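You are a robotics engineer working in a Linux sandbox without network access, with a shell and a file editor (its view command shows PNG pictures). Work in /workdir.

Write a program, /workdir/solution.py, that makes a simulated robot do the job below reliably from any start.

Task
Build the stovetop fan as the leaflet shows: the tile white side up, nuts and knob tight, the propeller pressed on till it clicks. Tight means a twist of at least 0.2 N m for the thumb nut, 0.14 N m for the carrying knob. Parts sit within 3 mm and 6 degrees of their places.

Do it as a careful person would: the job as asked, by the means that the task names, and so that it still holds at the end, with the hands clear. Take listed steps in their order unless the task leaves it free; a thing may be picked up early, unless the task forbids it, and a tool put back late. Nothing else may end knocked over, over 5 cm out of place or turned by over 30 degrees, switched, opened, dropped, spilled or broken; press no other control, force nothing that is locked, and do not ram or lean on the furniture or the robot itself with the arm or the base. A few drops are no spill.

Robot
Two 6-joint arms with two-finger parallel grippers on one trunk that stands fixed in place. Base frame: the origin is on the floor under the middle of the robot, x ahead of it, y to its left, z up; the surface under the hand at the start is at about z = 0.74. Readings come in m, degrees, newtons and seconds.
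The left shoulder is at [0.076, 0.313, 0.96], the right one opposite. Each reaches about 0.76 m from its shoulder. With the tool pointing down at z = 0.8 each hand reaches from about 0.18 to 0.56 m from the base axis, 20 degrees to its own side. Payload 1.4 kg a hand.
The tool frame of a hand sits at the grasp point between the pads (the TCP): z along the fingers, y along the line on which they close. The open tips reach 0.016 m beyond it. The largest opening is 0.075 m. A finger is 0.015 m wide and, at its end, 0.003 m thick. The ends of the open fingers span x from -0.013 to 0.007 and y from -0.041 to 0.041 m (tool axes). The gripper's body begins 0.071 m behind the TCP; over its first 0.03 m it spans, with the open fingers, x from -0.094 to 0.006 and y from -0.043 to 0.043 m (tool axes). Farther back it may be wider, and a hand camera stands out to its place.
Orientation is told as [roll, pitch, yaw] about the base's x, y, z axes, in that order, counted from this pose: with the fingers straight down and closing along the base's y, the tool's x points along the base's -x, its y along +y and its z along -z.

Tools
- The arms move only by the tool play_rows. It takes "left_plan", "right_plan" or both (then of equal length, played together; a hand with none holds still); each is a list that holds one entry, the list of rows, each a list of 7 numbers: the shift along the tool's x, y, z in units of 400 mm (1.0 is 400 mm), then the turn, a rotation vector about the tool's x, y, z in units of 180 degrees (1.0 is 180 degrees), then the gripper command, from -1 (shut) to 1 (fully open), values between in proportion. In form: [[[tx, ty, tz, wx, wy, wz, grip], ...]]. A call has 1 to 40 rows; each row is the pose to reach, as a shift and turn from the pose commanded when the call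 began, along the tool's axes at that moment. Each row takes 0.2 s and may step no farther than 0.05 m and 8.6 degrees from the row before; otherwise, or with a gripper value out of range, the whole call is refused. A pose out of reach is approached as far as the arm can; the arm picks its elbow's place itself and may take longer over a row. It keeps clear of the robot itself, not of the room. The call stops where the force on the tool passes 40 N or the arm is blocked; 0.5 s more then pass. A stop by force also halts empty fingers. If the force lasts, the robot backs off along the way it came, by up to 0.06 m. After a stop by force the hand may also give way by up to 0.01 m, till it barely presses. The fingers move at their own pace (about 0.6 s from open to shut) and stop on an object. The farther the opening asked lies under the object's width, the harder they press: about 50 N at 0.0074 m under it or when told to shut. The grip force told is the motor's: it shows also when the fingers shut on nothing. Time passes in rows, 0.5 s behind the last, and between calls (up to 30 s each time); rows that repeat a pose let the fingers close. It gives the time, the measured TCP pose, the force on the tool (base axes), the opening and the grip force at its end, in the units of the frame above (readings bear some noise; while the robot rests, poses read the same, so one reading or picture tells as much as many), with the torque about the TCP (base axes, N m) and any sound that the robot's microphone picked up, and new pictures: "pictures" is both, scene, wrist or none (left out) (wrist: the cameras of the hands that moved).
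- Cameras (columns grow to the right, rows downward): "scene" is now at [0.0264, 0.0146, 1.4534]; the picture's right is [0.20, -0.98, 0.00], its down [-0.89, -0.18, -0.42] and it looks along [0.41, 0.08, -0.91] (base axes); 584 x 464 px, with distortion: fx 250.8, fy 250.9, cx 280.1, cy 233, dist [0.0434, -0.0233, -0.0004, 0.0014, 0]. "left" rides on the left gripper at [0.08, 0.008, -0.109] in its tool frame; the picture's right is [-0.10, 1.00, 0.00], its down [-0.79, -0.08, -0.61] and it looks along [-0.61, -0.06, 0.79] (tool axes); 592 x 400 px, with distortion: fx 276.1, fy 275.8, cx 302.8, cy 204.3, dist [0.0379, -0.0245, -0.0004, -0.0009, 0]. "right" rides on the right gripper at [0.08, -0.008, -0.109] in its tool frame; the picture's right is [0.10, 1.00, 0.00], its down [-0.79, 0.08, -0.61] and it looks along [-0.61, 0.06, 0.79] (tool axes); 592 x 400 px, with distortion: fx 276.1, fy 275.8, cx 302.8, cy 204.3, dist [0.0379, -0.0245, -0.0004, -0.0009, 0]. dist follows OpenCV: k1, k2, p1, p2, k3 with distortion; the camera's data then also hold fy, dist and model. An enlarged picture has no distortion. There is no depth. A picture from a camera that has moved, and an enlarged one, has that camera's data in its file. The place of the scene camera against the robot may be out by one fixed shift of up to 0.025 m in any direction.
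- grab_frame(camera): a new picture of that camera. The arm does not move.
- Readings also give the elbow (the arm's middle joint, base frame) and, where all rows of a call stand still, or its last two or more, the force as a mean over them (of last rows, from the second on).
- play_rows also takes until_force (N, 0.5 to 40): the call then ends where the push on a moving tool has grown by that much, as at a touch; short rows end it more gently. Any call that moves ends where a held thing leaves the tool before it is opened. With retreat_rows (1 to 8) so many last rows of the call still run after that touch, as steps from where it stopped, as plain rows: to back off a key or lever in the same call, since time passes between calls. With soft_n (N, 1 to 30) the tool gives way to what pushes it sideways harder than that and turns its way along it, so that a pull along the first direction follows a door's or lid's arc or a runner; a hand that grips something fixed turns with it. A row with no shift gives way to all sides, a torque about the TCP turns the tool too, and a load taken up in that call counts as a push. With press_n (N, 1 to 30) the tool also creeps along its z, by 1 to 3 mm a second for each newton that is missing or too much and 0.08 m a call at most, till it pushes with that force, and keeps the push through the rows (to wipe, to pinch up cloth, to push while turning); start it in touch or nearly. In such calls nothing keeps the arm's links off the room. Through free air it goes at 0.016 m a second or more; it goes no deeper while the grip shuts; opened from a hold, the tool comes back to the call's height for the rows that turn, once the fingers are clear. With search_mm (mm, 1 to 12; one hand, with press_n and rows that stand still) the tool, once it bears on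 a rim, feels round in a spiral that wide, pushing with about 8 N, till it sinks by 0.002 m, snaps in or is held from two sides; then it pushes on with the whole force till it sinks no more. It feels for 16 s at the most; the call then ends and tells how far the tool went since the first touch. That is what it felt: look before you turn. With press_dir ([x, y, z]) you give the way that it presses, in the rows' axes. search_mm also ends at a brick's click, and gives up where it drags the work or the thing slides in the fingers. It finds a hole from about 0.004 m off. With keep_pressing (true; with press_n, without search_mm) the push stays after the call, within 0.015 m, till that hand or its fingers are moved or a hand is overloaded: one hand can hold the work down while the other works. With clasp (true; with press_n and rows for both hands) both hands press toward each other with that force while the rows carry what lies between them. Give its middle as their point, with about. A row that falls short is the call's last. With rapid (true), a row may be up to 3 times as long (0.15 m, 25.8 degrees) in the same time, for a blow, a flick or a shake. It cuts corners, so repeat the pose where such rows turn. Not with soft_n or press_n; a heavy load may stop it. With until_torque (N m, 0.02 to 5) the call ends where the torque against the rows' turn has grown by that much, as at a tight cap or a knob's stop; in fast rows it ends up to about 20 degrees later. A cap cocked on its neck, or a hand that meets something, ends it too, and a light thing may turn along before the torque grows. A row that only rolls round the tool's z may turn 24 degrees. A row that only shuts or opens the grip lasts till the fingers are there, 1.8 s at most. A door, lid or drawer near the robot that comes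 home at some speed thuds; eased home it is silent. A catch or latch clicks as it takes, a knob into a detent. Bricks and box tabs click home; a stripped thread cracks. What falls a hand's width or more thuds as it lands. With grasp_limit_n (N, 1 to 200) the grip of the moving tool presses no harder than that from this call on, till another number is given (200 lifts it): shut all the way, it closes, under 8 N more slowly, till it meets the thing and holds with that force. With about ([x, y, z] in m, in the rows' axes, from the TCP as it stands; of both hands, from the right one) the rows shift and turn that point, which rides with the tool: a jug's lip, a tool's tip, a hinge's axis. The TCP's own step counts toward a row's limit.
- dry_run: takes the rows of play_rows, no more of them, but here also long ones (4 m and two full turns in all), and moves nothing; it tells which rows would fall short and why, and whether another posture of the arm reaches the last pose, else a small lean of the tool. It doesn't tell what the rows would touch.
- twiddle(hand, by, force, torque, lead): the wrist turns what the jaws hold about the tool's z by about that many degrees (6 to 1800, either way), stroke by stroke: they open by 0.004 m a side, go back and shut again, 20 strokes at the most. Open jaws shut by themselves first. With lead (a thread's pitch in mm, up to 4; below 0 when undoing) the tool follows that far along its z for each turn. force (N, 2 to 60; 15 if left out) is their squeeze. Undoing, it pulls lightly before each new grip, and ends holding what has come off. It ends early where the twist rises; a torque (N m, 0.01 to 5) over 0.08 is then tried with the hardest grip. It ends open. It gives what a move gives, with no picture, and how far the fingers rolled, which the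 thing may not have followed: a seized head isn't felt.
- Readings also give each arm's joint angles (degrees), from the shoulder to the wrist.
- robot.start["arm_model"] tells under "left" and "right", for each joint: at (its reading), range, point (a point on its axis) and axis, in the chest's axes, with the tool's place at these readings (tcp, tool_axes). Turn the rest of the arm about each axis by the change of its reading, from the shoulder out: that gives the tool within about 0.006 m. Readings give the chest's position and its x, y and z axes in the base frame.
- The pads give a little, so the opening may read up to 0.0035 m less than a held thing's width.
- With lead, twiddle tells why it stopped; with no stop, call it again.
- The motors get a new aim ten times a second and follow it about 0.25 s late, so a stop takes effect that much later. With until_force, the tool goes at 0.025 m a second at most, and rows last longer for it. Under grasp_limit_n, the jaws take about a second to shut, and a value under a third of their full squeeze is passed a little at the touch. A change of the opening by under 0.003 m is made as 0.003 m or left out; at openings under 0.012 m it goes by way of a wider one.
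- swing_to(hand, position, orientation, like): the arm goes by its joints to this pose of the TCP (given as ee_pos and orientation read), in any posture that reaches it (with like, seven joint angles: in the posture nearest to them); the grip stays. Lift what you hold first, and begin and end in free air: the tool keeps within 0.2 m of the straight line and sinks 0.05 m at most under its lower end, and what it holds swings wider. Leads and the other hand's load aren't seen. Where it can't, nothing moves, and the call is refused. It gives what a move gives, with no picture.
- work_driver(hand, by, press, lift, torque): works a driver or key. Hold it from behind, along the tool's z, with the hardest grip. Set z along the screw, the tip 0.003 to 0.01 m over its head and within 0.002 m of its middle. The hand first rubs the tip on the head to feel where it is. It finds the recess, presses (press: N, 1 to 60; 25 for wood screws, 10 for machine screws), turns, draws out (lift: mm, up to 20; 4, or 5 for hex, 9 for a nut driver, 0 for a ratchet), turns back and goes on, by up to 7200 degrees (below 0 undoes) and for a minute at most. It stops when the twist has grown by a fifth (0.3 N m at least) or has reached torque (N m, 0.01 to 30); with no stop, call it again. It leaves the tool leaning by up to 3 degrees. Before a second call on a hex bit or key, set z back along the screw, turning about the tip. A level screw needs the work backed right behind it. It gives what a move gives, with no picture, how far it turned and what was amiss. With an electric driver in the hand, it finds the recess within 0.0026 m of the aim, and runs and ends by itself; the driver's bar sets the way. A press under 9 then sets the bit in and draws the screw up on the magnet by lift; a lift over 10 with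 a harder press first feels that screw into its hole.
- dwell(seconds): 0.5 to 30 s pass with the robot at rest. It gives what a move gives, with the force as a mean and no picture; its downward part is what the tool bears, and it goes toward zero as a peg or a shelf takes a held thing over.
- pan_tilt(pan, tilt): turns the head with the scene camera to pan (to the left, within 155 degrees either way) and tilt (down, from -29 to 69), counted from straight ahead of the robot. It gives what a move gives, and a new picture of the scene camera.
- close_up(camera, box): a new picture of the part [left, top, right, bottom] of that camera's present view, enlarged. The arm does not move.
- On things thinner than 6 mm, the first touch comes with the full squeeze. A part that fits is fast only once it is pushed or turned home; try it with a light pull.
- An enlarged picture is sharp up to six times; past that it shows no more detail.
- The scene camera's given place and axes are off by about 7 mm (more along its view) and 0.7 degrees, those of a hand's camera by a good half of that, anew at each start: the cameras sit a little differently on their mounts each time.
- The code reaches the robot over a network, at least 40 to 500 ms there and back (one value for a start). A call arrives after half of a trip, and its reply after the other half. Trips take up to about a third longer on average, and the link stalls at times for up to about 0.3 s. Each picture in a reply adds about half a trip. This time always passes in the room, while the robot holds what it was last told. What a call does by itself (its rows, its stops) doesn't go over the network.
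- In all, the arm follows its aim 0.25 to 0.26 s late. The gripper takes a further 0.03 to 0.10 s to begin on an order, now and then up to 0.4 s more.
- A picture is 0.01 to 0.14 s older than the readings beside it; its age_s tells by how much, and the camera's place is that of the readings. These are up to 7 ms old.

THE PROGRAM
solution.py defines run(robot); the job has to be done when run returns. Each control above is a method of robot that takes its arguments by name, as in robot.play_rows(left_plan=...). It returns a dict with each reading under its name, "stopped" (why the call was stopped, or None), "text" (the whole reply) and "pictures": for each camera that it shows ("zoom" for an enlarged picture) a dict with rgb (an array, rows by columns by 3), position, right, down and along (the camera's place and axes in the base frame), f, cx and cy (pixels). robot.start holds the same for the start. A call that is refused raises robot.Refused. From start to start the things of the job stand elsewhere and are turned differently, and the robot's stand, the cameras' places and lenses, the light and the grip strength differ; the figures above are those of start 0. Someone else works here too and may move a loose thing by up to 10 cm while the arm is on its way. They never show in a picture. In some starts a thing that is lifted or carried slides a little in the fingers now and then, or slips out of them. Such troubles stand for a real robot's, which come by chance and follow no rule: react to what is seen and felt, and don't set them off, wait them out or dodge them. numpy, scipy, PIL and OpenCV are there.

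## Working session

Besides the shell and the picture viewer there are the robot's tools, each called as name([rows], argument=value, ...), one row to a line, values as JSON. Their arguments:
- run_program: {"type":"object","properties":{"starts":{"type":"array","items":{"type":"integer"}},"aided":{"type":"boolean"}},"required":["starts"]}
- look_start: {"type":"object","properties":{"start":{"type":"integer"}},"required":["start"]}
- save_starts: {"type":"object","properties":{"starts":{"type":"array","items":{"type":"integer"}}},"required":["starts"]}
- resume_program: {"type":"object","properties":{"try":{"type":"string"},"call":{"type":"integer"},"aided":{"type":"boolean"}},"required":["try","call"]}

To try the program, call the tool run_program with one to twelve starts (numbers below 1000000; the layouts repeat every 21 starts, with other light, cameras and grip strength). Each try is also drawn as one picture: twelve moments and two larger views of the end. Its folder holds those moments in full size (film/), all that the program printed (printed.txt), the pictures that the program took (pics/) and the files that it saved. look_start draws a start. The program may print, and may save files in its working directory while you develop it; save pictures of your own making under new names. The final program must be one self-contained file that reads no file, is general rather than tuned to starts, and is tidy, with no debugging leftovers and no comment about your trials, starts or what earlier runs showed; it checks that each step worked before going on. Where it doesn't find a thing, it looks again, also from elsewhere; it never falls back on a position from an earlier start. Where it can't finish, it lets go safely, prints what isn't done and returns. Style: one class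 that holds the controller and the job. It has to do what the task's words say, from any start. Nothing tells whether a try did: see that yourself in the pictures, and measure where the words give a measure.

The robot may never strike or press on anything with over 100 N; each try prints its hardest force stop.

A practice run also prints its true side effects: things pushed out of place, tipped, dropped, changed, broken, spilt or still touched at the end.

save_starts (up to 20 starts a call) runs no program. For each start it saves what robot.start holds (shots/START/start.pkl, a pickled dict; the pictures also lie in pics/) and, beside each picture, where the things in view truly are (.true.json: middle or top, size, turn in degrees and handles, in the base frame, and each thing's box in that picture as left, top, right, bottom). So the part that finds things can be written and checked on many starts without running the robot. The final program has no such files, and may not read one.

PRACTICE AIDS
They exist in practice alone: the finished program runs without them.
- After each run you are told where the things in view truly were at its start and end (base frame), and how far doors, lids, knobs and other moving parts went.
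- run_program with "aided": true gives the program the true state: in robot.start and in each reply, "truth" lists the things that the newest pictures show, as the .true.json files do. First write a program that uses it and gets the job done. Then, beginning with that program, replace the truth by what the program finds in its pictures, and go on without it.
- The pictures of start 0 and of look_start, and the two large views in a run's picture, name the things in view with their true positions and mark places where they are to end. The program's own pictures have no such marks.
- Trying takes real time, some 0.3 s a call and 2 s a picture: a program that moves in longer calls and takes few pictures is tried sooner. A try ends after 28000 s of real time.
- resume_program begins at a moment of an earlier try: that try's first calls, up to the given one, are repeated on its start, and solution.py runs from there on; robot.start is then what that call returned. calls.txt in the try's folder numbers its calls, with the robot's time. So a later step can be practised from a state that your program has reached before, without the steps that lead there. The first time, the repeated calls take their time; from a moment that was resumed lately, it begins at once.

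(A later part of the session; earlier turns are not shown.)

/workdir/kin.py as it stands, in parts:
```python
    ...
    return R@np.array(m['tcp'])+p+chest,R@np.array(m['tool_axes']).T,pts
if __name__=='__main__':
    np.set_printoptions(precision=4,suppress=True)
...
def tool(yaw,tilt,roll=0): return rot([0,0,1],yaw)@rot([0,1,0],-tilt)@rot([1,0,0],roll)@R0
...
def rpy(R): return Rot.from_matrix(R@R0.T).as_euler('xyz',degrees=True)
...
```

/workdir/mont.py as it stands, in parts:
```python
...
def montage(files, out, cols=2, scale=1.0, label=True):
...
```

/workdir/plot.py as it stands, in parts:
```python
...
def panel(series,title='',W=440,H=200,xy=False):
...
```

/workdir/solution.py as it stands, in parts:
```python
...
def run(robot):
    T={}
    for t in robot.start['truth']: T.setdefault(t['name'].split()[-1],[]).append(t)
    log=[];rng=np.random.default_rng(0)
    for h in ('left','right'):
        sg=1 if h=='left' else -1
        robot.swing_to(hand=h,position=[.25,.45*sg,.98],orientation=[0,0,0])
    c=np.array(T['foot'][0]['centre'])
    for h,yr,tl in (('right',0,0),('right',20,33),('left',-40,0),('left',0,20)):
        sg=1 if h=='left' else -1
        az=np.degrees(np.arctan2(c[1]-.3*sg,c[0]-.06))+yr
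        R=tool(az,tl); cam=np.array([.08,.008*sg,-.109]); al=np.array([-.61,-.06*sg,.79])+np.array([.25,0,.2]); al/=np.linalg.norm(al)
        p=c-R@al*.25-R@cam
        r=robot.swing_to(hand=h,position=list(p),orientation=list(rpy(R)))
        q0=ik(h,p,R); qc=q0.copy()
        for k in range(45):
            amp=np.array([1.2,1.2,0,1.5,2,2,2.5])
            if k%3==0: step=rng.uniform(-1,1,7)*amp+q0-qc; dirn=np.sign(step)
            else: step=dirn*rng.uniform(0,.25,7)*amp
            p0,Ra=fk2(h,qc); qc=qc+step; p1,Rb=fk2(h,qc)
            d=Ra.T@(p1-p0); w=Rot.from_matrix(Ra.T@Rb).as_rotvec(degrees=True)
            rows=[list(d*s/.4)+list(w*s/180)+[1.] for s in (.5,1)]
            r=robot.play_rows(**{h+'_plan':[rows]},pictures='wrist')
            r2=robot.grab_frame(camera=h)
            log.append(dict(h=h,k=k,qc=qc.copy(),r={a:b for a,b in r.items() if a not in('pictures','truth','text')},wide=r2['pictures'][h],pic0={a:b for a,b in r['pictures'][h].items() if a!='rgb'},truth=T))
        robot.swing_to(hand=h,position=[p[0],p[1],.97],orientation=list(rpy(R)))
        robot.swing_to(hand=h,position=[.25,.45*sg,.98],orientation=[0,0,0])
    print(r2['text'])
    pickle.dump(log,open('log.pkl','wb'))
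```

View /workdir/tmp/m.png

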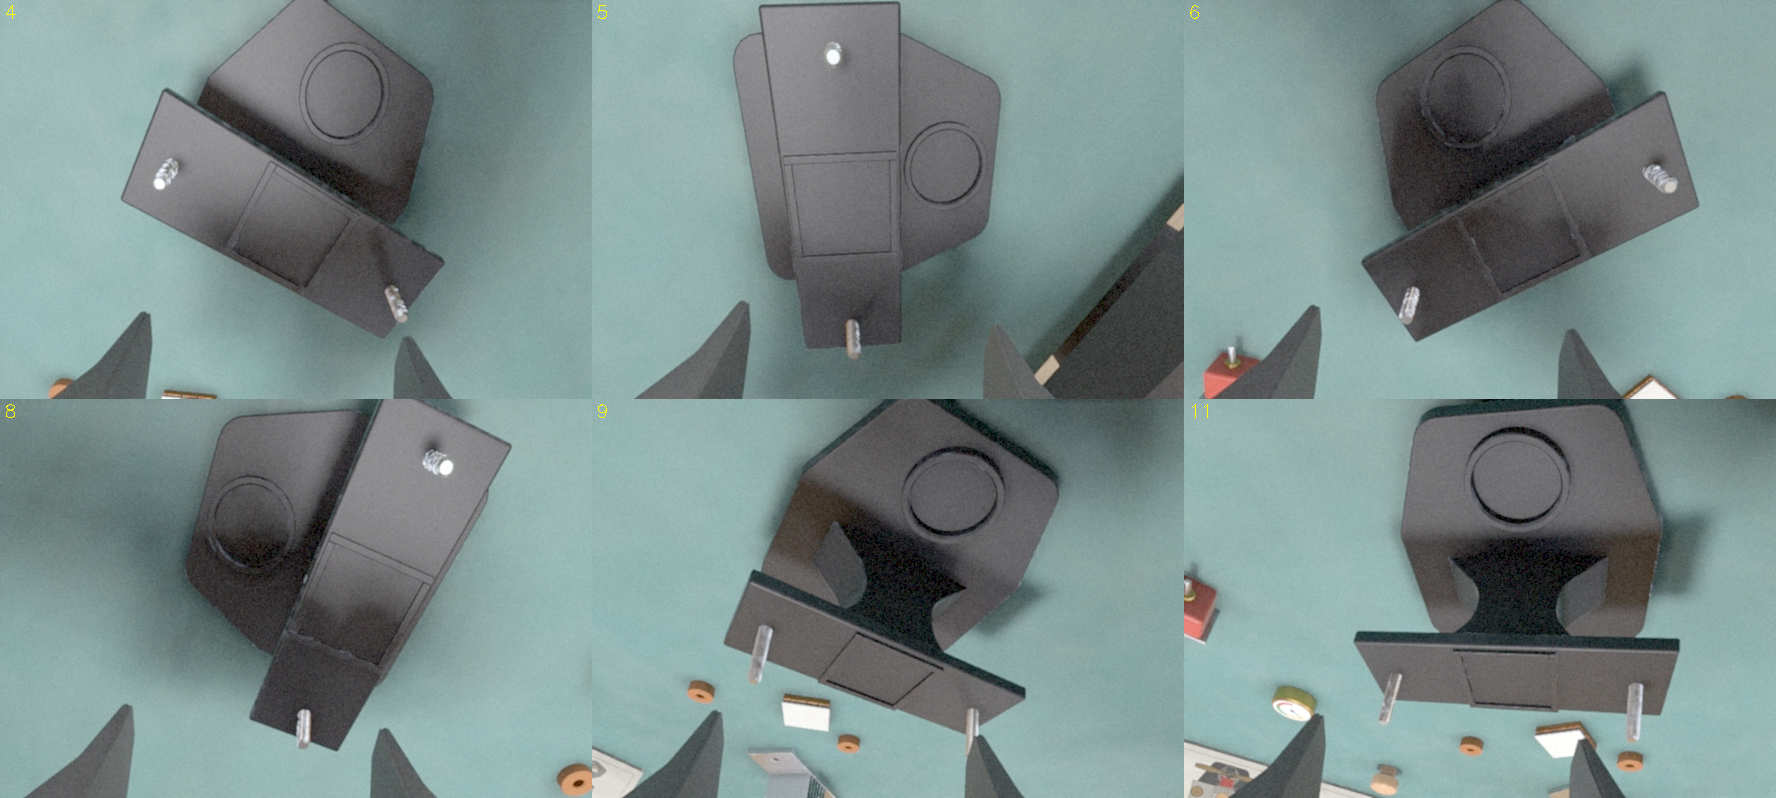

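```bash
cd /workdir; mkdir -p src; cat > src/a_geometry.py <<'EOF'
"""Builds the stovetop fan. Lengths are in mm, angles in degrees, poses are 4 x 4 matrices."""
import itertools

import cv2
import numpy as np
from scipy.spatial.transform import Rotation

TABLE = 740.0
X, Y, Z = np.eye(3)


# ---------------------------------------------------------------- poses

def shift(x=0.0, y=0.0, z=0.0):
    pose = np.eye(4)
    pose[:3, 3] = x, y, z
    return pose


def turn(axis, degrees):
    return from_twist(np.r_[0, 0, 0, np.asarray(axis, float) * degrees])


def from_twist(twist):
    """The pose that a shift and a rotation vector stand for."""
    pose = shift(*twist[:3])
    pose[:3, :3] = Rotation.from_rotvec(twist[3:], degrees=True).as_matrix()
    return pose


def to_twist(pose):
    return np.r_[pose[:3, 3], Rotation.from_matrix(pose[:3, :3]).as_rotvec(degrees=True)]


def inv(pose):
    return np.linalg.inv(pose)


def apply(pose, points):
    return np.asarray(points, float) @ pose[:3, :3].T + pose[:3, 3]


def unit(vectors):
    vectors = np.asarray(vectors, float)
    return vectors / (np.linalg.norm(vectors, axis=-1, keepdims=True) + 1e-12)


def wrap(degrees, period=360.0):
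    return (degrees + period / 2) % period - period / 2


def heading(vector):
    return float(np.degrees(np.arctan2(vector[1], vector[0])))


def angle_between(a, b):
    return float(np.degrees(np.arccos(np.clip(unit(a) @ unit(b), -1, 1))))


def align(a, b):
    """The smallest rotation that takes direction a to direction b."""
    return turn(unit(np.cross(a, b)), angle_between(a, b))


def standing(x, y, yaw, z=TABLE):
    return shift(x, y, z) @ turn(Z, yaw)


def blend(a, b, share):
    """The pose that lies the given share of the way from a to b."""
    return a @ from_twist(to_twist(inv(a) @ b) * share)
EOF
cat > src/b_shapes.py <<'EOF'
# ---------------------------------------------------------------- shapes
# A shape holds convex solids (as planes, for what hides what) and points on its edges. Each edge
# point has a tangent, the normals of its two faces, a weight and a colour cue: the weights on
# log R, G and B whose sum is greater inside the edge than outside.

ANY, DARK, LIGHT, WARM = (0, 0, 0), (-.3, -.4, -.3), (.5, .25, .25), (1, -.5, -.5)
EDGE_FIELDS = ("point", "tangent", "face1", "face2", "smooth", "weight", "cue")


def circle(radius, x=0.0, y=0.0):
    angles = np.radians(np.arange(0, 360, 4))
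    return np.c_[x + radius * np.cos(angles), y + radius * np.sin(angles)]


def rectangle(x0, x1, y0, y1):
    return np.array([[x0, y0], [x1, y0], [x1, y1], [x0, y1]], float)


def rounded(corners, radius):
    """A convex counter-clockwise outline with its corners rounded off."""
    corners, points = np.asarray(corners, float), []
    for before, corner, after in zip(np.roll(corners, 1, 0), corners, np.roll(corners, -1, 0)):
        a, b = unit(corner - before), unit(after - corner)
        bend = np.radians(wrap(heading(b) - heading(a)))
        centre = corner - a * radius * np.tan(bend / 2) + radius * np.array([-a[1], a[0]])
        angles = np.radians(heading(a) - 90) + np.linspace(0, bend, 7)
        points += list(centre + radius * np.c_[np.cos(angles), np.sin(angles)])
    return np.array(points)


def edge_points(point, tangent, face1, face2, weight, cue, smooth=False):
    count = len(point)
    values = (point, tangent, face1, face2, smooth, weight, cue)
    widths = (3, 3, 3, 3, 0, 0, 3)
    shape = {name: np.broadcast_to(np.asarray(value, float), (count, 3) if width else (count,))
             for name, value, width in zip(EDGE_FIELDS, values, widths)}
    return dict(shape, solids=[])


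def outline_sides(outline):
    sides = np.roll(outline, -1, 0) - outline
    along = np.c_[unit(sides), np.zeros(len(sides))]
    return np.linalg.norm(sides, axis=1), along, np.cross(along, Z)


def rim(outline, z, step, weight=1.0, cue=ANY, up=1, hole=False):
    """The edge where an outline's wall meets a flat face that looks up or down."""
    lengths, along, outward = outline_sides(outline)
    ends = np.cumsum(lengths)
    count = max(6, int(ends[-1] / step + .37))
    way = (np.arange(count) + .5) * ends[-1] / count
    k = np.searchsorted(ends, way)
    point = np.c_[outline[k], np.full(count, z)] + along[k] * (way - ends[k] + lengths[k])[:, None]
    return edge_points(point, along[k], up * Z, outward[k] * (-1 if hole else 1), weight, cue)


def solid(outline, z0, z1):
    """A convex prism that hides things but has no edges to look for."""
    coarse = outline[::max(1, len(outline) // 14)]
    outward = outline_sides(coarse)[2]
    planes = np.c_[outward, -np.sum(outward[:, :2] * coarse, 1)]
    return dict(edge_points(np.zeros((0, 3)), X, X, X, 0, ANY),
                solids=[np.r_[planes, [[0, 0, 1, -z1], [0, 0, -1, z0]]]])


def prism(outline, z0, z1, step, top=1.0, bottom=1.0, sides=1.0, cue=ANY):
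    """A convex prism; top, bottom and sides tell how much these edges count."""
    parts = [solid(outline, z0, z1)]
    if top:
        parts.append(rim(outline, z1, step, top, cue))
    if bottom:
        parts.append(rim(outline, z0, step, bottom, cue, up=-1))
    if sides:
        outward = outline_sides(outline)[2]
        count = max(1, int((z1 - z0) / step + .37))
        heights = z0 + (np.arange(count) + .5) * (z1 - z0) / count
        k = np.repeat(np.arange(len(outline)), count)
        face1, face2 = outward[k - 1], outward[k]
        parts.append(edge_points(np.c_[outline[k], np.tile(heights, len(outline))], Z, face1, face2,
                                 sides, cue, smooth=np.sum(face1 * face2, 1) > .85))
    return union(*parts)


def union(*shapes):
    merged = {name: np.concatenate([shape[name] for shape in shapes]) for name in EDGE_FIELDS}
    return dict(merged, solids=[planes for shape in shapes for planes in shape["solids"]])


def moved(shape, pose):
    turned = {name: shape[name] @ pose[:3, :3].T for name in ("tangent", "face1", "face2")}
    return dict(shape, **turned, point=apply(pose, shape["point"]),
                solids=[planes @ inv(pose) for planes in shape["solids"]])


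def hidden(points, eye, solids, margin):
    """Which points lie behind one of the solids, each grown by the margin."""
    result = np.zeros(len(points), bool)
    for planes in solids:
        start = points @ planes[:, :3].T + planes[:, 3] - margin
        rate = (eye - points) @ planes[:, :3].T
        crossing = -start / np.where(np.abs(rate) < 1e-9, 1e-9, rate)
        enter = np.where(rate < 0, crossing, 0).max(1)
        leave = np.where(rate >= 0, crossing, 1).min(1)
        result |= np.maximum(enter, 0) < np.minimum(leave, 1)
    return result
EOF
cat > src/d_vision.py <<'EOF'
# ---------------------------------------------------------------- seeing

def make_picture(raw):
    """A picture without distortion, with its camera's pose."""
    rgb, f = np.ascontiguousarray(raw["rgb"]), raw["f"]
    if "dist" in raw:
        lens = np.array([[f, 0, raw["cx"]], [0, raw["fy"], raw["cy"]], [0, 0, 1]])
        ideal = np.array([[f, 0, raw["cx"]], [0, f, raw["cy"]], [0, 0, 1]])
        maps = cv2.initUndistortRectifyMap(lens, np.asarray(raw["dist"], float), None, ideal,
                                           rgb.shape[1::-1], cv2.CV_32FC1)
        rgb = cv2.remap(rgb, *maps, cv2.INTER_CUBIC, borderMode=cv2.BORDER_REPLICATE)
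    pose = shift(*np.asarray(raw["position"]) * 1000)
    axes = np.array([raw["right"], raw["down"], raw["along"]], float).T
    pose[:3, :3] = Rotation.from_matrix(axes).as_matrix()
    return {"image": cv2.GaussianBlur(rgb.astype(np.float32), (0, 0), .8), "pose": pose, "f": f,
            "centre": np.array([raw["cx"], raw["cy"]]) + PIXEL_OFFSET, "size": np.array(rgb.shape[1::-1])}


PIXEL_OFFSET = 0.0


def project(picture, points):
    local = apply(inv(picture["pose"]), points)
    depth = np.maximum(local[..., 2], 1.0)
    return picture["centre"] + picture["f"] * local[..., :2] / depth[..., None], depth


def sight_line(picture, pixel):
    local = np.r_[(np.asarray(pixel) - picture["centre"]) / picture["f"], 1]
    return unit(picture["pose"][:3, :3] @ local)


def visible_edges(shape, pose, picture, blockers=()):
    """The shape's edge points that the picture should show, with their outward image normals."""
    eye = apply(inv(pose), picture["pose"][:3, 3])
    view = unit(eye - shape["point"])
    facing1, facing2 = np.sum(view * shape["face1"], 1), np.sum(view * shape["face2"], 1)
    outline = (facing1 > 0) != (facing2 > 0)
    k = np.flatnonzero(np.where(shape["smooth"] > 0, outline, (facing1 > 0) | (facing2 > 0)))
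    world = apply(pose, shape["point"][k])
    pixel, depth = project(picture, world)
    keep = (depth > 20) & np.all((pixel > 3) & (pixel < picture["size"] - 4), 1)
    keep[keep] = ~hidden(shape["point"][k[keep]], eye, shape["solids"], -.2)
    keep[keep] = ~hidden(world[keep], picture["pose"][:3, 3], blockers, 1.0)
    k, world, pixel, depth = k[keep], world[keep], pixel[keep], depth[keep]
    along = project(picture, world + .1 * shape["tangent"][k] @ pose[:3, :3].T)[0] - pixel
    normal = unit(along[:, ::-1] * [1, -1])
    out = np.where(outline[k, None], shape["face1"][k] + shape["face2"][k], shape["face2"][k])
    outward = project(picture, world + .1 * out @ pose[:3, :3].T)[0] - pixel
    normal *= np.where(np.sum(normal * outward, 1) < 0, -1, 1)[:, None]
    foreshortening = np.minimum(1, np.linalg.norm(along, axis=1) * depth / (.1 * picture["f"]))
    weight = shape["weight"][k] * foreshortening * np.where(outline[k], 1, CREASE_WEIGHT)
    return {"index": k, "point": shape["point"][k], "pixel": pixel, "normal": normal,
            "scale": picture["f"] / depth, "weight": weight, "outline": outline[k],
            "cue": shape["cue"][k] * outline[k, None]}


CREASE_WEIGHT = .4


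def edge_candidates(picture, edges, reach):
    """The strongest colour steps within reach (pixels) across each edge point: offsets and merits."""
    offsets = np.arange(-int(reach) - 2, int(reach) + 3, dtype=float)
    normal, profile = edges["normal"], 0
    for aside in (-3, -1.5, 0, 1.5, 3):
        spots = (edges["pixel"] + aside * normal[:, ::-1] * [1, -1])[:, None] + offsets[:, None] * normal[:, None]
        profile = profile + cv2.remap(picture["image"], spots.astype(np.float32), None, cv2.INTER_LINEAR,
                                      borderMode=cv2.BORDER_REPLICATE) / 5
    step = np.linalg.norm(profile[:, 2:] - profile[:, :-2], axis=2)
    logs = np.log(profile + 12)
    against = np.einsum("nkc,nc->nk", logs[:, 2:] - logs[:, :-2], edges["cue"])[:, 1:-1] > .004
    left, middle, right = step[:, :-2], step[:, 1:-1], step[:, 2:]
    contrast = middle / (profile[:, 2:-2].mean(2) + 40)
    merit = contrast ** 2 / (contrast ** 2 + .07 ** 2) * (1 + np.minimum(contrast, 1)) / 2
    merit *= (middle >= left) & (middle > right) & ~against
    where = offsets[2:-2] + np.clip(.5 * (right - left) / np.maximum(2 * middle - left - right, 1e-6), -.5, .5)
    best = np.argsort(-merit, 1)[:, :4]
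    return np.take_along_axis(where, best, 1), np.take_along_axis(merit, best, 1)


def match_edges(edges, pixel, spread):
    """How far across each edge its likely candidate lies, and how sure that is."""
    gaps = edges["offset"] - np.sum((pixel - edges["pixel"]) * edges["normal"], 1)[:, None]
    odds = edges["merit"] ** 1.5 * np.exp(-.5 * (gaps / spread[:, None]) ** 2)
    total = odds.sum(1)
    return np.sum(odds * gaps, 1) / (total + 1e-12), total / (total + .06)


def edge_jacobian(picture, pose, edges):
    """How the edge points move across their edges (pixels) with a twist of the pose."""
    to_camera = inv(picture["pose"]) @ pose
    local = apply(to_camera, edges["point"])
    normal = edges["normal"]
    pull = np.c_[normal, -np.sum(normal * local[:, :2], 1) / local[:, 2]] * (picture["f"] / local[:, 2:])
    pull = pull @ to_camera[:3, :3]
    return np.c_[pull, np.cross(edges["point"], pull) * np.pi / 180]


def fit_pose(shape, pose, pictures, prior, blockers=(), reach=3.0, expected=None):
    """Draws the shape's edges onto those in the pictures. The prior tells, along the shape's own
    axes, how far it may be from the expected pose. Gives the pose and the share of edges found."""
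    expected = pose if expected is None else expected
    stiffness = np.diag(1 / np.asarray(prior, float) ** 2)
    quality = 0.0
    for spread in (reach / 2, reach / 4, reach / 8, 0, 0):
        seen = []
        for picture in pictures:
            edges = visible_edges(shape, pose, picture, blockers)
            if len(edges["index"]) >= 6:
                edges["spread"] = np.hypot(.6, max(spread, .15) * edges["scale"])
                edges["offset"], edges["merit"] = edge_candidates(picture, edges, 2 + 2.2 * edges["spread"].max())
                seen.append((picture, edges))
        if not seen:
            return pose, 0.0
        for _ in range(4):
            matrix, vector = stiffness.copy(), stiffness @ to_twist(inv(pose) @ expected)
            found = total = 0.0
            for picture, edges in seen:
                gap, trust = match_edges(edges, project(picture, apply(pose, edges["point"]))[0], edges["spread"])
                jacobian = edge_jacobian(picture, pose, edges)
                weight = trust * edges["weight"] / edges["spread"] ** 2
                matrix += jacobian.T @ (jacobian * weight[:, None])
                vector += jacobian.T @ (gap * weight)
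                found += trust @ edges["weight"]
                total += edges["weight"].sum()
            pose = pose @ from_twist(np.linalg.solve(matrix, vector))
            quality = found / (total + 3)
    return pose, quality


def slide_scores(shape, pose, picture, blockers, reach):
    """How well the shape's edges meet the picture's for shifts across the view of up to reach."""
    edges = visible_edges(shape, pose, picture, blockers)
    if len(edges["index"]) < 6:
        return []
    keep = np.unique(np.linspace(0, len(edges["index"]) - 1, 160).astype(int))
    edges = {name: value[keep] for name, value in edges.items()}
    scale = np.median(edges["scale"])
    stride = int(np.clip(round(reach * scale / 14), 2, 6))
    if ("slopes", stride) not in picture:
        logs = np.log(cv2.GaussianBlur(picture["image"], (0, 0), .55 * stride) + 25) * stride ** .7
        picture["slopes", stride] = np.stack([np.gradient(logs, axis=1), np.gradient(logs, axis=0)], 2)
    count = int(reach * scale / stride) + 1
    line = np.arange(-count, count + 1) * stride
    spots = np.rint(edges["pixel"]).astype(int)
    columns = np.clip(spots[:, 0, None, None] + line[None, None, :], 0, picture["size"][0] - 1)
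    rows = np.clip(spots[:, 1, None, None] + line[None, :, None], 0, picture["size"][1] - 1)
    slopes = picture["slopes", stride][rows, columns]
    normal = edges["normal"].astype(np.float32)[:, None, None, :, None]
    across = (slopes * normal).sum(3)
    along = (slopes * normal[:, :, :, ::-1] * np.float32([[1], [-1]])).sum(3)
    strength = np.maximum(0, np.linalg.norm(across, axis=3) - 1.5 * np.linalg.norm(along, axis=3))
    strength *= np.einsum("nrcj,nj->nrc", across, edges["cue"]) < .003
    scores = np.tensordot(edges["weight"], strength / (strength + .05), 1) / (edges["weight"].sum() + 3)
    peaks = np.argwhere(scores >= cv2.dilate(scores, np.ones((3, 3))))
    peaks = sorted(peaks, key=lambda peak: -scores[tuple(peak)])[:3]
    axes = picture["pose"][:3, :2]
    return [(scores[r, c], shift(*axes @ line[[c, r]] / scale) @ pose) for r, c in peaks]


def search_pose(shape, guesses, pictures, prior, blockers=(), reach=10.0, tries=4):
    """Finds the shape near one of the guessed poses: gives its pose and the share of edges found."""
    starts = [start for guess in guesses for start in slide_scores(shape, guess, pictures[0], blockers, reach)]
    starts.sort(key=lambda start: -start[0])
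    fits = [fit_pose(shape, pose, pictures, prior, blockers) for _, pose in starts[:tries]]
    return max(fits, key=lambda fit: fit[1], default=(guesses[0], 0.0))
EOF
cat > models_cal.py <<'EOF'
# parametric models, for calibration only
import glob
exec(open('/workdir/src/a_geometry.py').read());exec(open('/workdir/src/b_shapes.py').read());exec(open('/workdir/src/d_vision.py').read())
from types import SimpleNamespace as NS
PAR={
'foot':dict(L=75,W=26,H=73,Hb=66,bx=65,by=50,bm=-30,fx=40,fy=-87,br=12,bh=8,sx=60,sr=3,sh=102,fo=24,fi=21,fh=2.5,ry=-58,ro=23,ri=20,rh=12),
'block':dict(L=75,W=26,H=7,hx=60,hr=3.5,fx=23.5,fy=25.5,ft=2,fh=88,bx=23.5,by=8.3,bh=91,sr=3,sh=100,px=23.5,pi=16,py=33,pb=34,pf=39,pt=63,ps=60,pl=30.5,pw=20),
'tile':dict(a=20,h=10,h0=8.5,b=20,h1=5),
'spacer':dict(r=11,h=10,ri=3.5),
'thermometer':dict(r=19,h=13,rd=17,hd=15),
'nut':dict(r=13.1,h=14,ri=3.1),
'knob':dict(r=15,h0=13,h1=27,rn=9,rt=13,h=29),
'motor':dict(fx=19,ft=2,h=30,bx=15,by=25,bz0=0,bz=30,br=2,sr=2,sl=42,cr=4,cl=27),
}
def foot(p):
    base=rounded([(p.bx,p.by),(-p.bx,p.by),(-p.bx,p.bm),(-p.fx,p.fy),(p.fx,p.fy),(p.bx,p.bm)],p.br)
    return union(prism(base,0,p.bh,3,cue=DARK),solid(rectangle(-24,24,-15,15),8,66),solid(rectangle(-38,38,-15,15),8,16),solid(rectangle(-36,36,-15,15),56,66),
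        prism(rectangle(-p.L,p.L,-p.W,p.W),p.Hb,p.H,2.5,cue=DARK),
        *[prism(circle(p.sr,x),p.H,p.sh,1.5,top=0,bottom=0,cue=LIGHT) for x in(-p.sx,p.sx)],
        rim(rectangle(-p.fo,p.fo,-p.fo,p.fo),p.H+p.fh,3,.3),rim(rectangle(-p.fi,p.fi,-p.fi,p.fi),p.H+p.fh,3,.3,hole=True),
        rim(circle(p.ro,0,p.ry),p.rh,3,.3),rim(circle(p.ri,0,p.ry),p.rh,3,.3,hole=True))
def block(p):
    xs=np.linspace(-p.fx+p.ft/2,p.fx-p.ft/2,7)
    return union(prism(rectangle(-p.L,p.L,-p.W,p.W),0,p.H,2.5,bottom=.3,sides=.3),*[rim(circle(p.hr,x),p.H,1.2,hole=True) for x in(-p.hx,p.hx)],
      prism(rectangle(-p.fx,p.fx,-p.fy,p.fy),p.H,p.fh-.3,3,top=0,bottom=0,sides=.4),
      *[rim(rectangle(x-p.ft/2,x+p.ft/2,-p.fy,p.fy),p.fh,3,.5) for x in xs],
      prism(rectangle(-p.bx,p.bx,-p.by,p.by),p.fh,p.bh,2,bottom=0,sides=0),
      prism(circle(p.sr),p.bh,p.sh,1.5,top=0,bottom=0),
      *[prism(rectangle(a,b,-p.py,-p.pl),p.pf,p.pt,2,bottom=0,cue=DARK) for a,b in((-p.px,-p.pi),(p.pi,p.px))],
      *[prism(rectangle(a,b,-p.pl,-p.fy),p.pf,p.ps,2,bottom=0,sides=0,cue=DARK) for a,b in((-p.px,-p.pw),(p.pw,p.px))],
      prism(rectangle(-p.px,p.px,-p.py,-p.fy),p.pb,p.pf,2,cue=DARK))
def tile(p):
    return union(prism(rectangle(-p.a,p.a,-p.a,p.a),p.h0,p.h,1.5,bottom=0,sides=0,cue=LIGHT),prism(rectangle(-p.b,p.b,-p.b,p.b),0,p.h1,1.5,top=0,cue=WARM))
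def spacer(p):
    return union(prism(circle(p.r),0,p.h,.9,cue=WARM),rim(circle(p.ri),p.h,.9,hole=True))
def thermometer(p):
    return union(prism(circle(p.r),0,p.h,1.5,top=0,cue=WARM),rim(circle(p.rd),p.hd,1.2,2.5,cue=LIGHT))
def nut(p):
    return union(prism(circle(p.r),0,p.h,1,cue=WARM),rim(circle(p.ri),p.h,.7,hole=True))
def knob(p):
    return union(prism(circle(p.rn),0,p.h0,1,top=0,cue=WARM),prism(circle(p.r),p.h0,p.h1,1,cue=WARM))
def motor(p):
    F=shift(0,0,15)@turn(X,90)
    return union(prism(rectangle(-p.fx,p.fx,-p.ft,0),0,p.h,1.2,bottom=0,sides=.3),prism(rectangle(-p.bx,p.bx,-p.by,-p.ft),p.bz0,p.bz,1.2,cue=WARM),
      moved(prism(circle(p.sr),p.cl,p.sl,1,bottom=0),F))
FUN=dict(foot=foot,block=block,tile=tile,spacer=spacer,thermometer=thermometer,nut=nut,knob=knob,motor=motor)
def build(n,par=None): return FUN[n](NS(**(par or PAR[n])))
def draw(pic,shape,pose,blockers=(),g=.6,s=1):
    a=(255*(np.clip(pic['image'][:,:,::-1],0,255)/255.)**g).astype(np.uint8); a=cv2.resize(a,None,fx=s,fy=s)
    e=visible_edges(shape,pose,pic,blockers)
    if len(e['index']):
      e['spread']=np.hypot(.6,.15*e['scale']);e['offset'],e['merit']=edge_candidates(pic,e,4);gap,tr=match_edges(e,e['pixel'],e['spread'])
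      for u,t in zip(e['pixel'],tr): cv2.circle(a,tuple(np.rint(((u+.5)*s-.5)*16).astype(int)),14,(0,255,0) if t>.4 else (0,0,255),-1,cv2.LINE_AA,4)
    return a
def truth_pose(t):
    n=t['name'].split()[-1]; c=np.array(t['centre'])*1000
    P=standing(c[0],c[1],t['yaw'])
    return P@shift(*{'foot':(0,18.5,0),'block':(0,3.5,0),'motor':(0,21.5,0)}.get(n,(0,0,0)))
EOF
cat > t.py <<'EOF'
from models_cal import *; import pickle,time; from mont import montage
np.set_printoptions(precision=2,suppress=True,linewidth=200)
V=[]
for f in ('005_start9','006_start1','006_start12'):
    for l in pickle.load(open(f'runs/{f}/log.pkl','rb')):
        if l['name']=='grip' or l['name'] not in FUN: continue
        t=[t for t in l['truth'] if t['name'].split()[-1]==l['name']][l['k']]
        V.append(dict(name=l['name'],run=f,h=l['h'],pics=[make_picture(l[k]) for k in('zoom','zoom2','wide') if k in l],truth=truth_pose(t)))
ims=[]
for v in V:
    s=build(v['name']);t0=time.time();c=v['pics'][0]['pose']
    G=[shift(*d*unit(v['truth'][:3,3]-c[:3,3]))@v['truth'] for d in (-12,0,12)]
    v['pose'],q=search_pose(s,G,v['pics'][:1],[20,20,20,5,5,5],reach=30,tries=6)
    D=v['truth']@inv(v['pose'])@c; 
    print(v['name'],v['run'],v['h'],'%.2f'%q,to_twist(inv(c)@D),'%.1fs'%(time.time()-t0))
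pickle.dump(V,open('tmp/V.pkl','wb'))
EOF
python3 t.py
```

```text
foot 005_start9 left 0.64 [ 3.53 -1.75  3.72  1.75 -0.43  3.27] 0.3s
block 005_start9 left 0.64 [ 1.99  3.82  5.42  1.78 -0.67  3.05] 0.2s
block 005_start9 left 0.68 [ 1.   -4.09  5.44 -0.77  0.25  4.56] 0.2s
block 005_start9 left 0.74 [ 7.59  7.92  9.16  1.17 -3.01  2.54] 0.2s
block 005_start9 left 0.51 [11.1   0.61 -0.48  1.7  -1.85  1.44] 0.2s
thermometer 005_start9 left 0.86 [-0.26  3.81  0.41  1.58  2.27 -0.03] 0.3s
tile 005_start9 left 0.85 [ 5.91  9.02  5.42  2.97 -0.76  4.08] 0.3s
tile 005_start9 left 0.78 [10.38  2.57  6.16  1.68 -1.32  3.88] 0.3s
spacer 005_start9 left 0.85 [ 5.53 11.85  3.65  4.34  0.67  2.65] 0.3s
spacer 005_start9 left 0.40 [21.18  7.5   1.9   3.01 -3.98  5.77] 0.3s
knob 005_start9 left 0.57 [13.85 -5.86 -1.32 -0.88 -2.94  4.49] 0.3s
foot 005_start9 right 0.68 [ 3.99 -5.87  8.63 -2.34 -1.53  1.06] 0.2s
foot 005_start9 right 0.74 [-0.91 -1.15  8.26 -0.92 -0.62  2.54] 0.3s
foot 005_start9 right 0.71 [ 4.01  0.38  4.02 -1.94 -1.85  1.97] 0.2s
motor 005_start9 right 0.79 [ 2.61 -7.56  7.18 -3.43 -1.76  1.66] 0.3s
motor 005_start9 right 0.71 [ 5.62 13.82  3.91  2.89 -3.1  -0.16] 0.3s
motor 005_start9 right 0.65 [-6.74 12.77  2.97  2.5   1.22  3.59] 0.3s
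motor 005_start9 right 0.79 [ 1.36 -0.74  2.82 -2.52 -1.88  1.8 ] 0.3s
motor 005_start9 right 0.67 [ 0.71 -4.63 -1.66 -3.05 -1.58  0.5 ] 0.3s
motor 005_start9 right 0.81 [ 6.65  8.52 13.78  1.98 -3.53  1.95] 0.3s
nut 005_start9 right 0.66 [-11.48   5.05   3.54   0.06   1.6   -0.46] 0.4s
nut 005_start9 right 0.47 [-10.5   21.6  -20.39   3.45   1.33   0.67] 0.4s
block 006_start1 left 0.71 [ 2.74 -7.05 -3.06  0.83  0.24 -2.95] 0.2s
block 006_start1 left 0.70 [ 3.86 -1.54 -0.52  1.7   0.24 -3.14] 0.2s
block 006_start1 left 0.64 [-1.18 -8.48 -3.45 -0.61  0.96 -4.07] 0.3s
block 006_start1 left 0.60 [ 2.51 -1.09  3.77  2.84  1.58 -1.29] 0.3s
foot 006_start1 right 0.70 [-15.47   2.29  -7.3    2.54   4.27  -5.  ] 0.2s
foot 006_start1 right 0.77 [-18.44  -5.77  -6.92   1.63   6.38  -3.18] 0.2s
foot 006_start1 right 0.33 [12.24  7.09 -1.78  2.38 -3.58 -2.39] 0.2s
foot 006_start1 right 0.79 [-13.77 -13.57  -6.9   -0.7    6.74  -2.74] 0.2s
foot 006_start1 right 0.36 [-8.31 -8.63 14.15 -0.99  1.47 -4.07] 0.3s
foot 006_start1 right 0.46 [-21.26 -18.99  -6.62   0.61   4.83  -3.84] 0.3s
foot 006_start1 right 0.54 [ -9.39  -6.53 -10.14   0.64   3.73  -2.9 ] 0.3s
foot 006_start1 right 0.24 [-1.13 -2.54 12.81  2.96 -1.3  -3.59] 0.2s
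block 006_start12 left 0.76 [-2.99  5.56  4.13 -0.17  0.56  0.21] 0.2s
block 006_start12 left 0.75 [-0.44  2.45  3.89 -0.83 -0.63 -0.78] 0.2s
block 006_start12 left 0.69 [-3.57 -2.73 -2.67 -2.47  0.62  0.23] 0.2s
block 006_start12 left 0.71 [-2.81 -0.01 -0.01 -1.79  0.55 -0.03] 0.2s
block 006_start12 left 0.60 [-4.58  1.4   0.92 -0.74  0.67  0.86] 0.2s
block 006_start12 left 0.62 [-2.21 -0.62 -0.32 -1.84 -0.24 -0.69] 0.3s
block 006_start12 left 0.71 [-1.82  9.99  3.93  1.65 -0.03  0.36] 0.2s
foot 006_start12 right 0.76 [-2.93 -5.64 -9.24 -1.17  0.96 -0.19] 0.2s
```

```bash
cd /workdir; cat > ba.py <<'EOF'
from models_cal import *; import pickle,time,sys; from mont import montage
np.set_printoptions(precision=2,suppress=True,linewidth=200)
def ba(name,views,fixed=(),spreads=(1,1,.6,.4,.3,.2,.15,.15,.15),sig=1.5,npics=2):
    par=dict(PAR[name]);keys=[k for k in par if k not in fixed];K=len(keys);p0=np.array([par[k] for k in keys],float)
    for sp in spreads:
      for rep in range(2):
        s=build(name,par);dP=[]
        for k in keys:
            s2=build(name,{**par,k:par[k]+1e-5}); dP.append((s2['point']-s['point'])/1e-5 if len(s2['point'])==len(s['point']) else 0*s['point'])
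        dP=np.clip(np.array(dP),-3,3);N=K+6*len(views);A=np.zeros((N,N));b=np.zeros(N)
        A[:K,:K]=np.eye(K)/sig**2;b[:K]=(p0-[par[k] for k in keys])/sig**2
        for i,v in enumerate(views):
            ix=np.r_[np.arange(K),K+6*i+np.arange(6)];A[ix[K:],ix[K:]]+=.1;v['q']=[]
            for pic in v['pics'][:npics]:
                if pic['f']<330: continue
                e=visible_edges(s,v['pose'],pic,v.get('blockers',()))
                if len(e['index'])<6: continue
                e['spread']=np.hypot(.6,sp*e['scale']);e['offset'],e['merit']=edge_candidates(pic,e,2+2.2*e['spread'].max())
                gap,tr=match_edges(e,e['pixel'],e['spread']);J=edge_jacobian(pic,v['pose'],e)
                J=np.c_[np.einsum('knc,nc->nk',dP[:,e['index']],J[:,:3]),J];w=tr*e['weight']/e['spread']**2
                A[np.ix_(ix,ix)]+=J.T@(J*w[:,None]);b[ix]+=J.T@(gap*w);v['q'].append(tr@e['weight']/e['weight'].sum())
        x=np.linalg.solve(A,b)
        for k,d in zip(keys,x): par[k]+=d
        for i,v in enumerate(views): v['pose']=v['pose']@from_twist(x[K+6*i:K+6*i+6])
    sd=np.sqrt(np.diag(np.linalg.inv(A)))[:K]
    print(name,'dict('+','.join(f'{k}={par[k]:.2f}' for k in par)+')'); print('   sd>0.1:',[k for k,d in zip(keys,sd) if d>.1],'q',np.array([v['q'][0] for v in views]))
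    return par
FIX=dict(foot=['L'],block=['L'],tile=['a'],spacer=['r'],thermometer=['r'],nut=['r'],knob=['r','rt','h'],motor=['fx','h'])
if __name__=='__main__':
    V=pickle.load(open('tmp/V.pkl','rb'));ims=[]
    for name in ('foot','block'):
        vs=[v for v in V if v['name']==name];s=build(name)
        for v in vs:
            c=v['pics'][0]['pose']
            G=[c@from_twist([0,0,d,a,b,g])@inv(c)@v['truth'] for d in(0,) for a in(-3,0,3) for b in(-5,0,5) for g in(-4,0,4)]
            v['pose'],q=search_pose(s,G,v['pics'][:1],[20,20,20,5,5,5],reach=20,tries=8)
        par=ba(name,vs,FIX[name]);s=build(name,par)
        for v in (vs[0],vs[5],vs[9]): ims.append(draw(v['pics'][0 if name=='foot' or len(v['pics'])<3 else 1],s,v['pose']))
    montage(ims,'tmp/m.png',3);pickle.dump(V,open('tmp/V.pkl','wb'))
EOF
python3 ba.py
```

```text
foot dict(L=75.00,W=25.68,H=73.36,Hb=66.65,bx=64.83,by=49.98,bm=-30.28,fx=39.98,fy=-86.88,br=13.98,bh=7.24,sx=60.42,sr=3.07,sh=102.00,fo=24.31,fi=21.14,fh=0.62,ry=-57.69,ro=23.11,ri=20.07,rh=11.15)
   sd>0.1: ['br', 'sh'] q [0.71 0.7  0.73 0.74 0.73 0.76 0.74 0.78 0.56 0.71 0.69 0.74 0.79]
block dict(L=75.00,W=25.93,H=6.31,hx=60.07,hr=3.60,fx=23.91,fy=25.87,ft=2.32,fh=87.78,bx=23.78,by=8.89,bh=91.52,sr=2.85,sh=100.00,px=23.33,pi=15.84,py=32.70,pb=36.11,pf=39.37,pt=65.10,ps=61.20,pl=30.21,pw=18.76)
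   sd>0.1: ['sh'] q [0.7  0.8  0.74 0.61 0.84 0.79 0.75 0.7  0.81 0.83 0.82 0.8  0.69 0.78 0.82]
```

View /workdir/tmp/m.png

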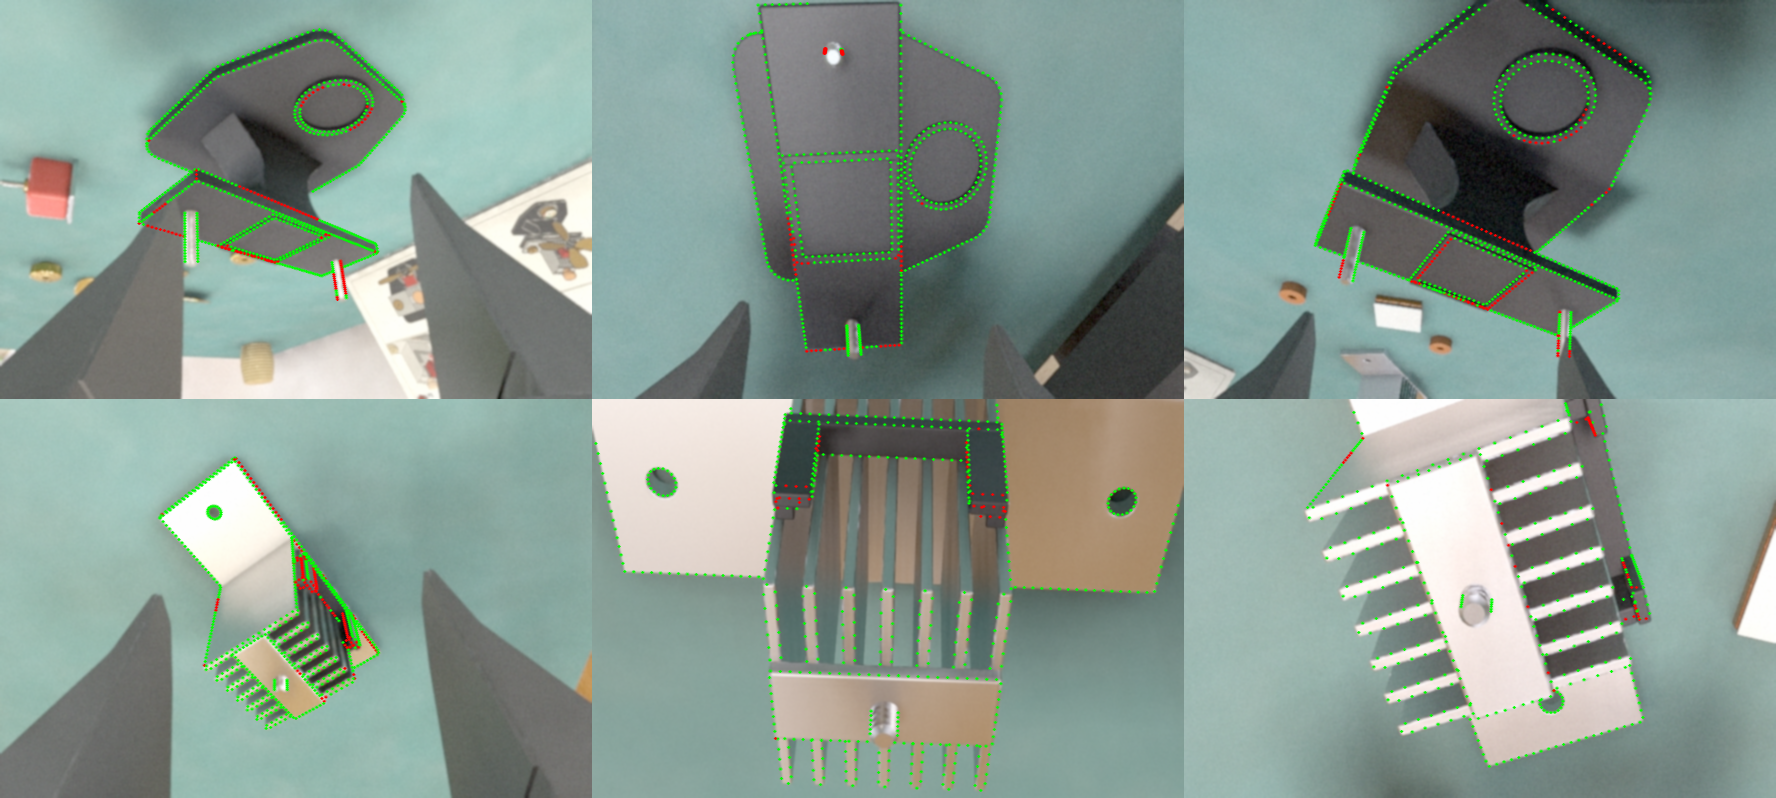

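```bash
cd /workdir; python3 - <<'EOF'
import re
s=open('models_cal.py').read()
s=re.sub(r"'foot':dict\(L=75.*?\),\n","'foot':dict(L=74.7,W=25.7,H=73.2,Hb=66.5,bx=64.8,by=49.9,bm=-30.2,fx=40,fy=-86.8,br=14,bh=7.3,sx=60,sr=3,sh=102,fo=24.2,fi=21.1,fh=1.5,ry=-57.8,ro=23.1,ri=20,rh=11.1),\n",s)
s=re.sub(r"'block':dict\(L=75.*?\),\n","'block':dict(L=75,W=25.9,H=6.3,hx=60,hr=3.6,fx=23.9,fy=25.9,ft=2.3,fh=87.8,bx=23.8,by=8.9,bh=91.5,sr=2.85,sh=100,px=23.3,pi=15.8,py=32.7,pb=36.1,pf=39.4,pt=69,ps=65,pl=29.5,pw=19.8),\n",s)
open('models_cal.py','w').write(s)
EOF
cat > t.py <<'EOF'
from models_cal import *; import pickle,time; from mont import montage; from plot import *; import kin
np.set_printoptions(precision=2,suppress=True,linewidth=200)
L=pickle.load(open('runs/007_start1/log.pkl','rb'));s=build('foot');tp=truth_pose(L[0]['truth']['foot'][0])
def mount(h): 
    sg=1 if h=='left' else -1
    M=np.eye(4);M[:3,:3]=Rotation.from_matrix([[-.0975*sg,-.7871,-.6091],[.9952,-.077*sg,-.0598*sg],[0,-.612,.7908]]).as_matrix();M[:3,3]=80,7.7*sg,-109.4;return M
out=[];P=[]
for g in range(4):
    D=[];Q=[];prev=None
    for l in L[45*g:45*g+45]:
        pic=make_picture(l['wide']);c=pic['pose'];h=l['h']
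        if prev is None:
            G=[c@from_twist([0,0,0,a,b,g])@inv(c)@tp for a in(-3,0,3) for b in(-5,0,5) for g in(-4,0,4)]
            pose,q=search_pose(s,G,[pic],[20,20,20,5,5,5],reach=20,tries=8)
        else: pose,q=search_pose(s,[prev],[pic],[20,20,20,5,5,5],reach=8)
        prev=pose;read=c@inv(mount(h));true=tp@inv(pose)@read
        qr=kin.ik(h,read[:3,3]/1000,read[:3,:3]);qt=kin.ik(h,true[:3,3]/1000,true[:3,:3])
        D.append(np.r_[true[:3,3]-read[:3,3],Rotation.from_matrix(true[:3,:3]@read[:3,:3].T).as_rotvec(degrees=True),qt-qr,q]);Q.append(qr)
    D=np.array(D);Q=np.array(Q);print(h,'q',Q.mean(0),'\n  mean',D.mean(0),'\n  std ',D.std(0))
    for j in (0,1,3,4,5,6): P.append(panel([Q[:,j]-Q[:,j].mean(),D[:,6+j]-D[:,6+j].mean()],f'J{j}',W=290,H=200))
montage(P,'tmp/m.png',6)
EOF
python3 t.py
```

```text
right q [46.68 31.96  0.   77.51 70.04 90.38 -0.13] 
  mean [  0.99 -11.72   2.38  -1.79   1.74   6.61  -0.5    0.51   0.    -0.87   2.81   0.07  -7.11   0.7 ] 
  std  [1.1  0.98 0.4  0.18 0.19 0.18 0.19 0.16 0.   0.24 0.19 0.14 0.12 0.02]
right q [ 36.26  -4.74   0.   133.    23.34  73.96 -26.2 ] 
  mean [  0.94 -11.7   -5.89  -3.28  -0.74   6.07  -1.17   1.19   0.    -0.72   3.15  -0.47  -8.19   0.74] 
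  std  [0.69 0.79 0.65 0.12 0.14 0.18 0.19 0.07 0.   0.11 0.13 0.1  0.12 0.01]
left q [ 54.62  41.33   0.    62.8   76.09  90.06 -37.57] 
  mean [ 3.52 10.62 -5.63  1.11  2.46  2.65 -1.89  1.32  0.   -0.72  1.74 -1.35  0.73  0.7 ] 
  std  [1.29 0.73 0.41 0.19 0.23 0.22 0.19 0.09 0.   0.16 0.2  0.22 0.18 0.02]
left q [ 50.78  13.12   0.   106.3   40.58  89.76  -1.88] 
  mean [ 3.13 11.46 -5.12  1.25  3.12  1.96 -2.32  1.41  0.   -0.98  2.54 -1.59  0.16  0.75] 
  std  [1.07 0.95 0.48 0.12 0.12 0.22 0.2  0.09 0.   0.12 0.1  0.13 0.1  0.01]
```

View /workdir/tmp/m.png

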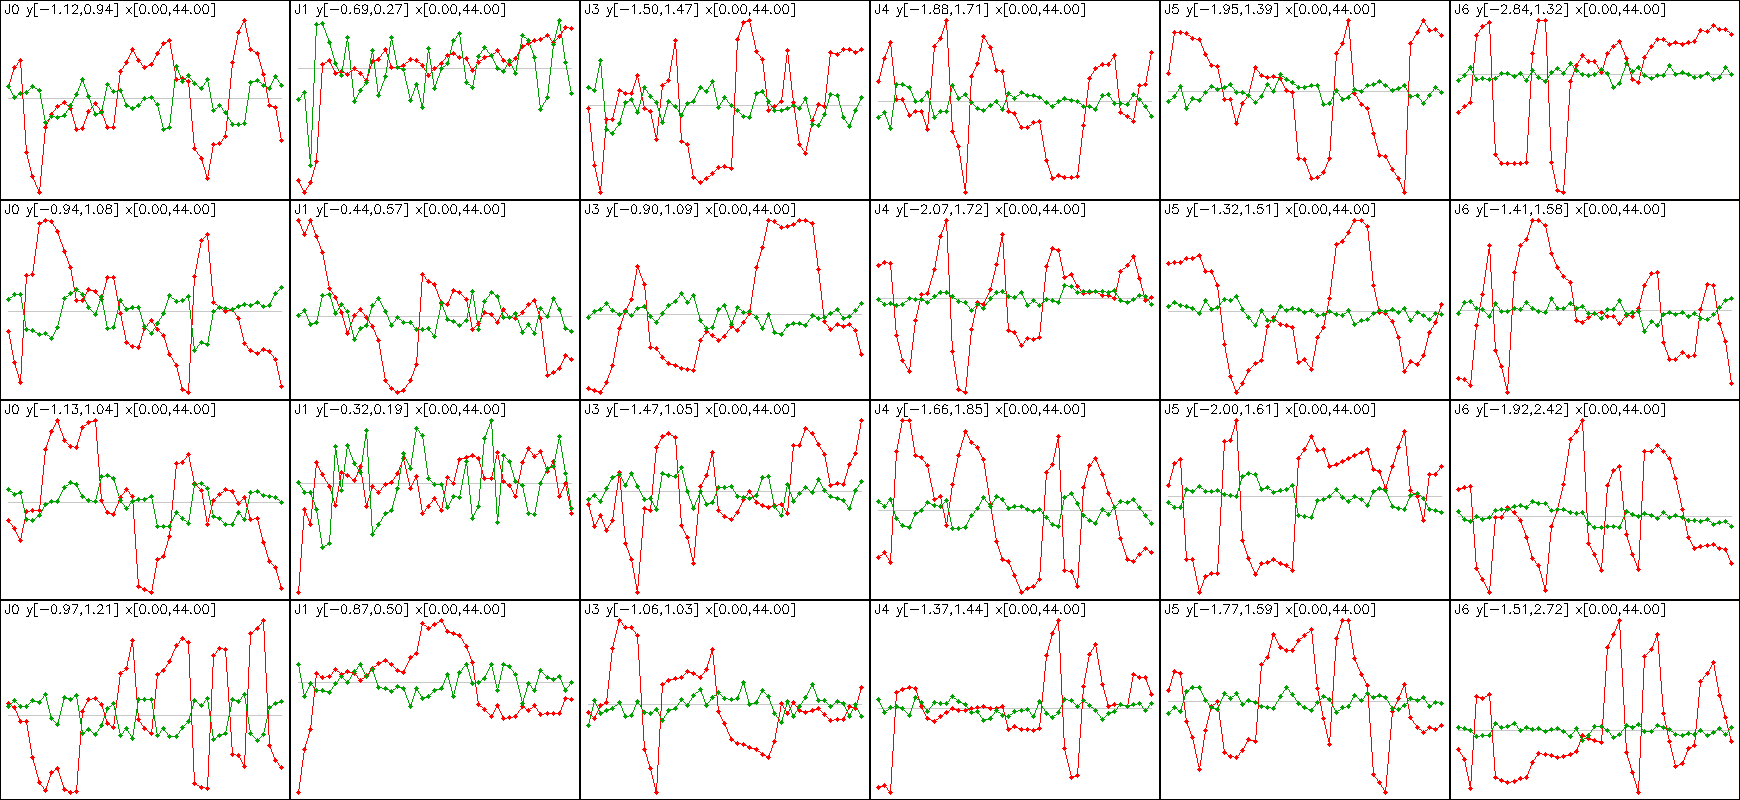

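```bash
cd /workdir
cat > solution.py <<'EOF'
import sys; sys.path.insert(0,'/workdir')
import numpy as np, cv2, pickle, time
from kin import *
def run(robot):
    log=[]
    for h in ('left','right'):
        sg=1 if h=='left' else -1
        robot.swing_to(hand=h,position=[.2,.3*sg,.96],orientation=list(rpy(tool(0,12))))
    for g in (1,.2,-.5):
        r=robot.play_rows(left_plan=[[[0]*6+[g]]*5],right_plan=[[[0]*6+[g]]*5])
        for h in ('left','right'):
            w=robot.grab_frame(camera=h)['pictures'][h]
            z=robot.close_up(camera=h,box=[180,130,430,300])['pictures']['zoom']
            log.append(dict(h=h,wide=w,zoom=z,r={k:v for k,v in r.items() if k.startswith(h)}))
    pickle.dump(log,open('log.pkl','wb'))
EOF
```

```text
(no output)
```

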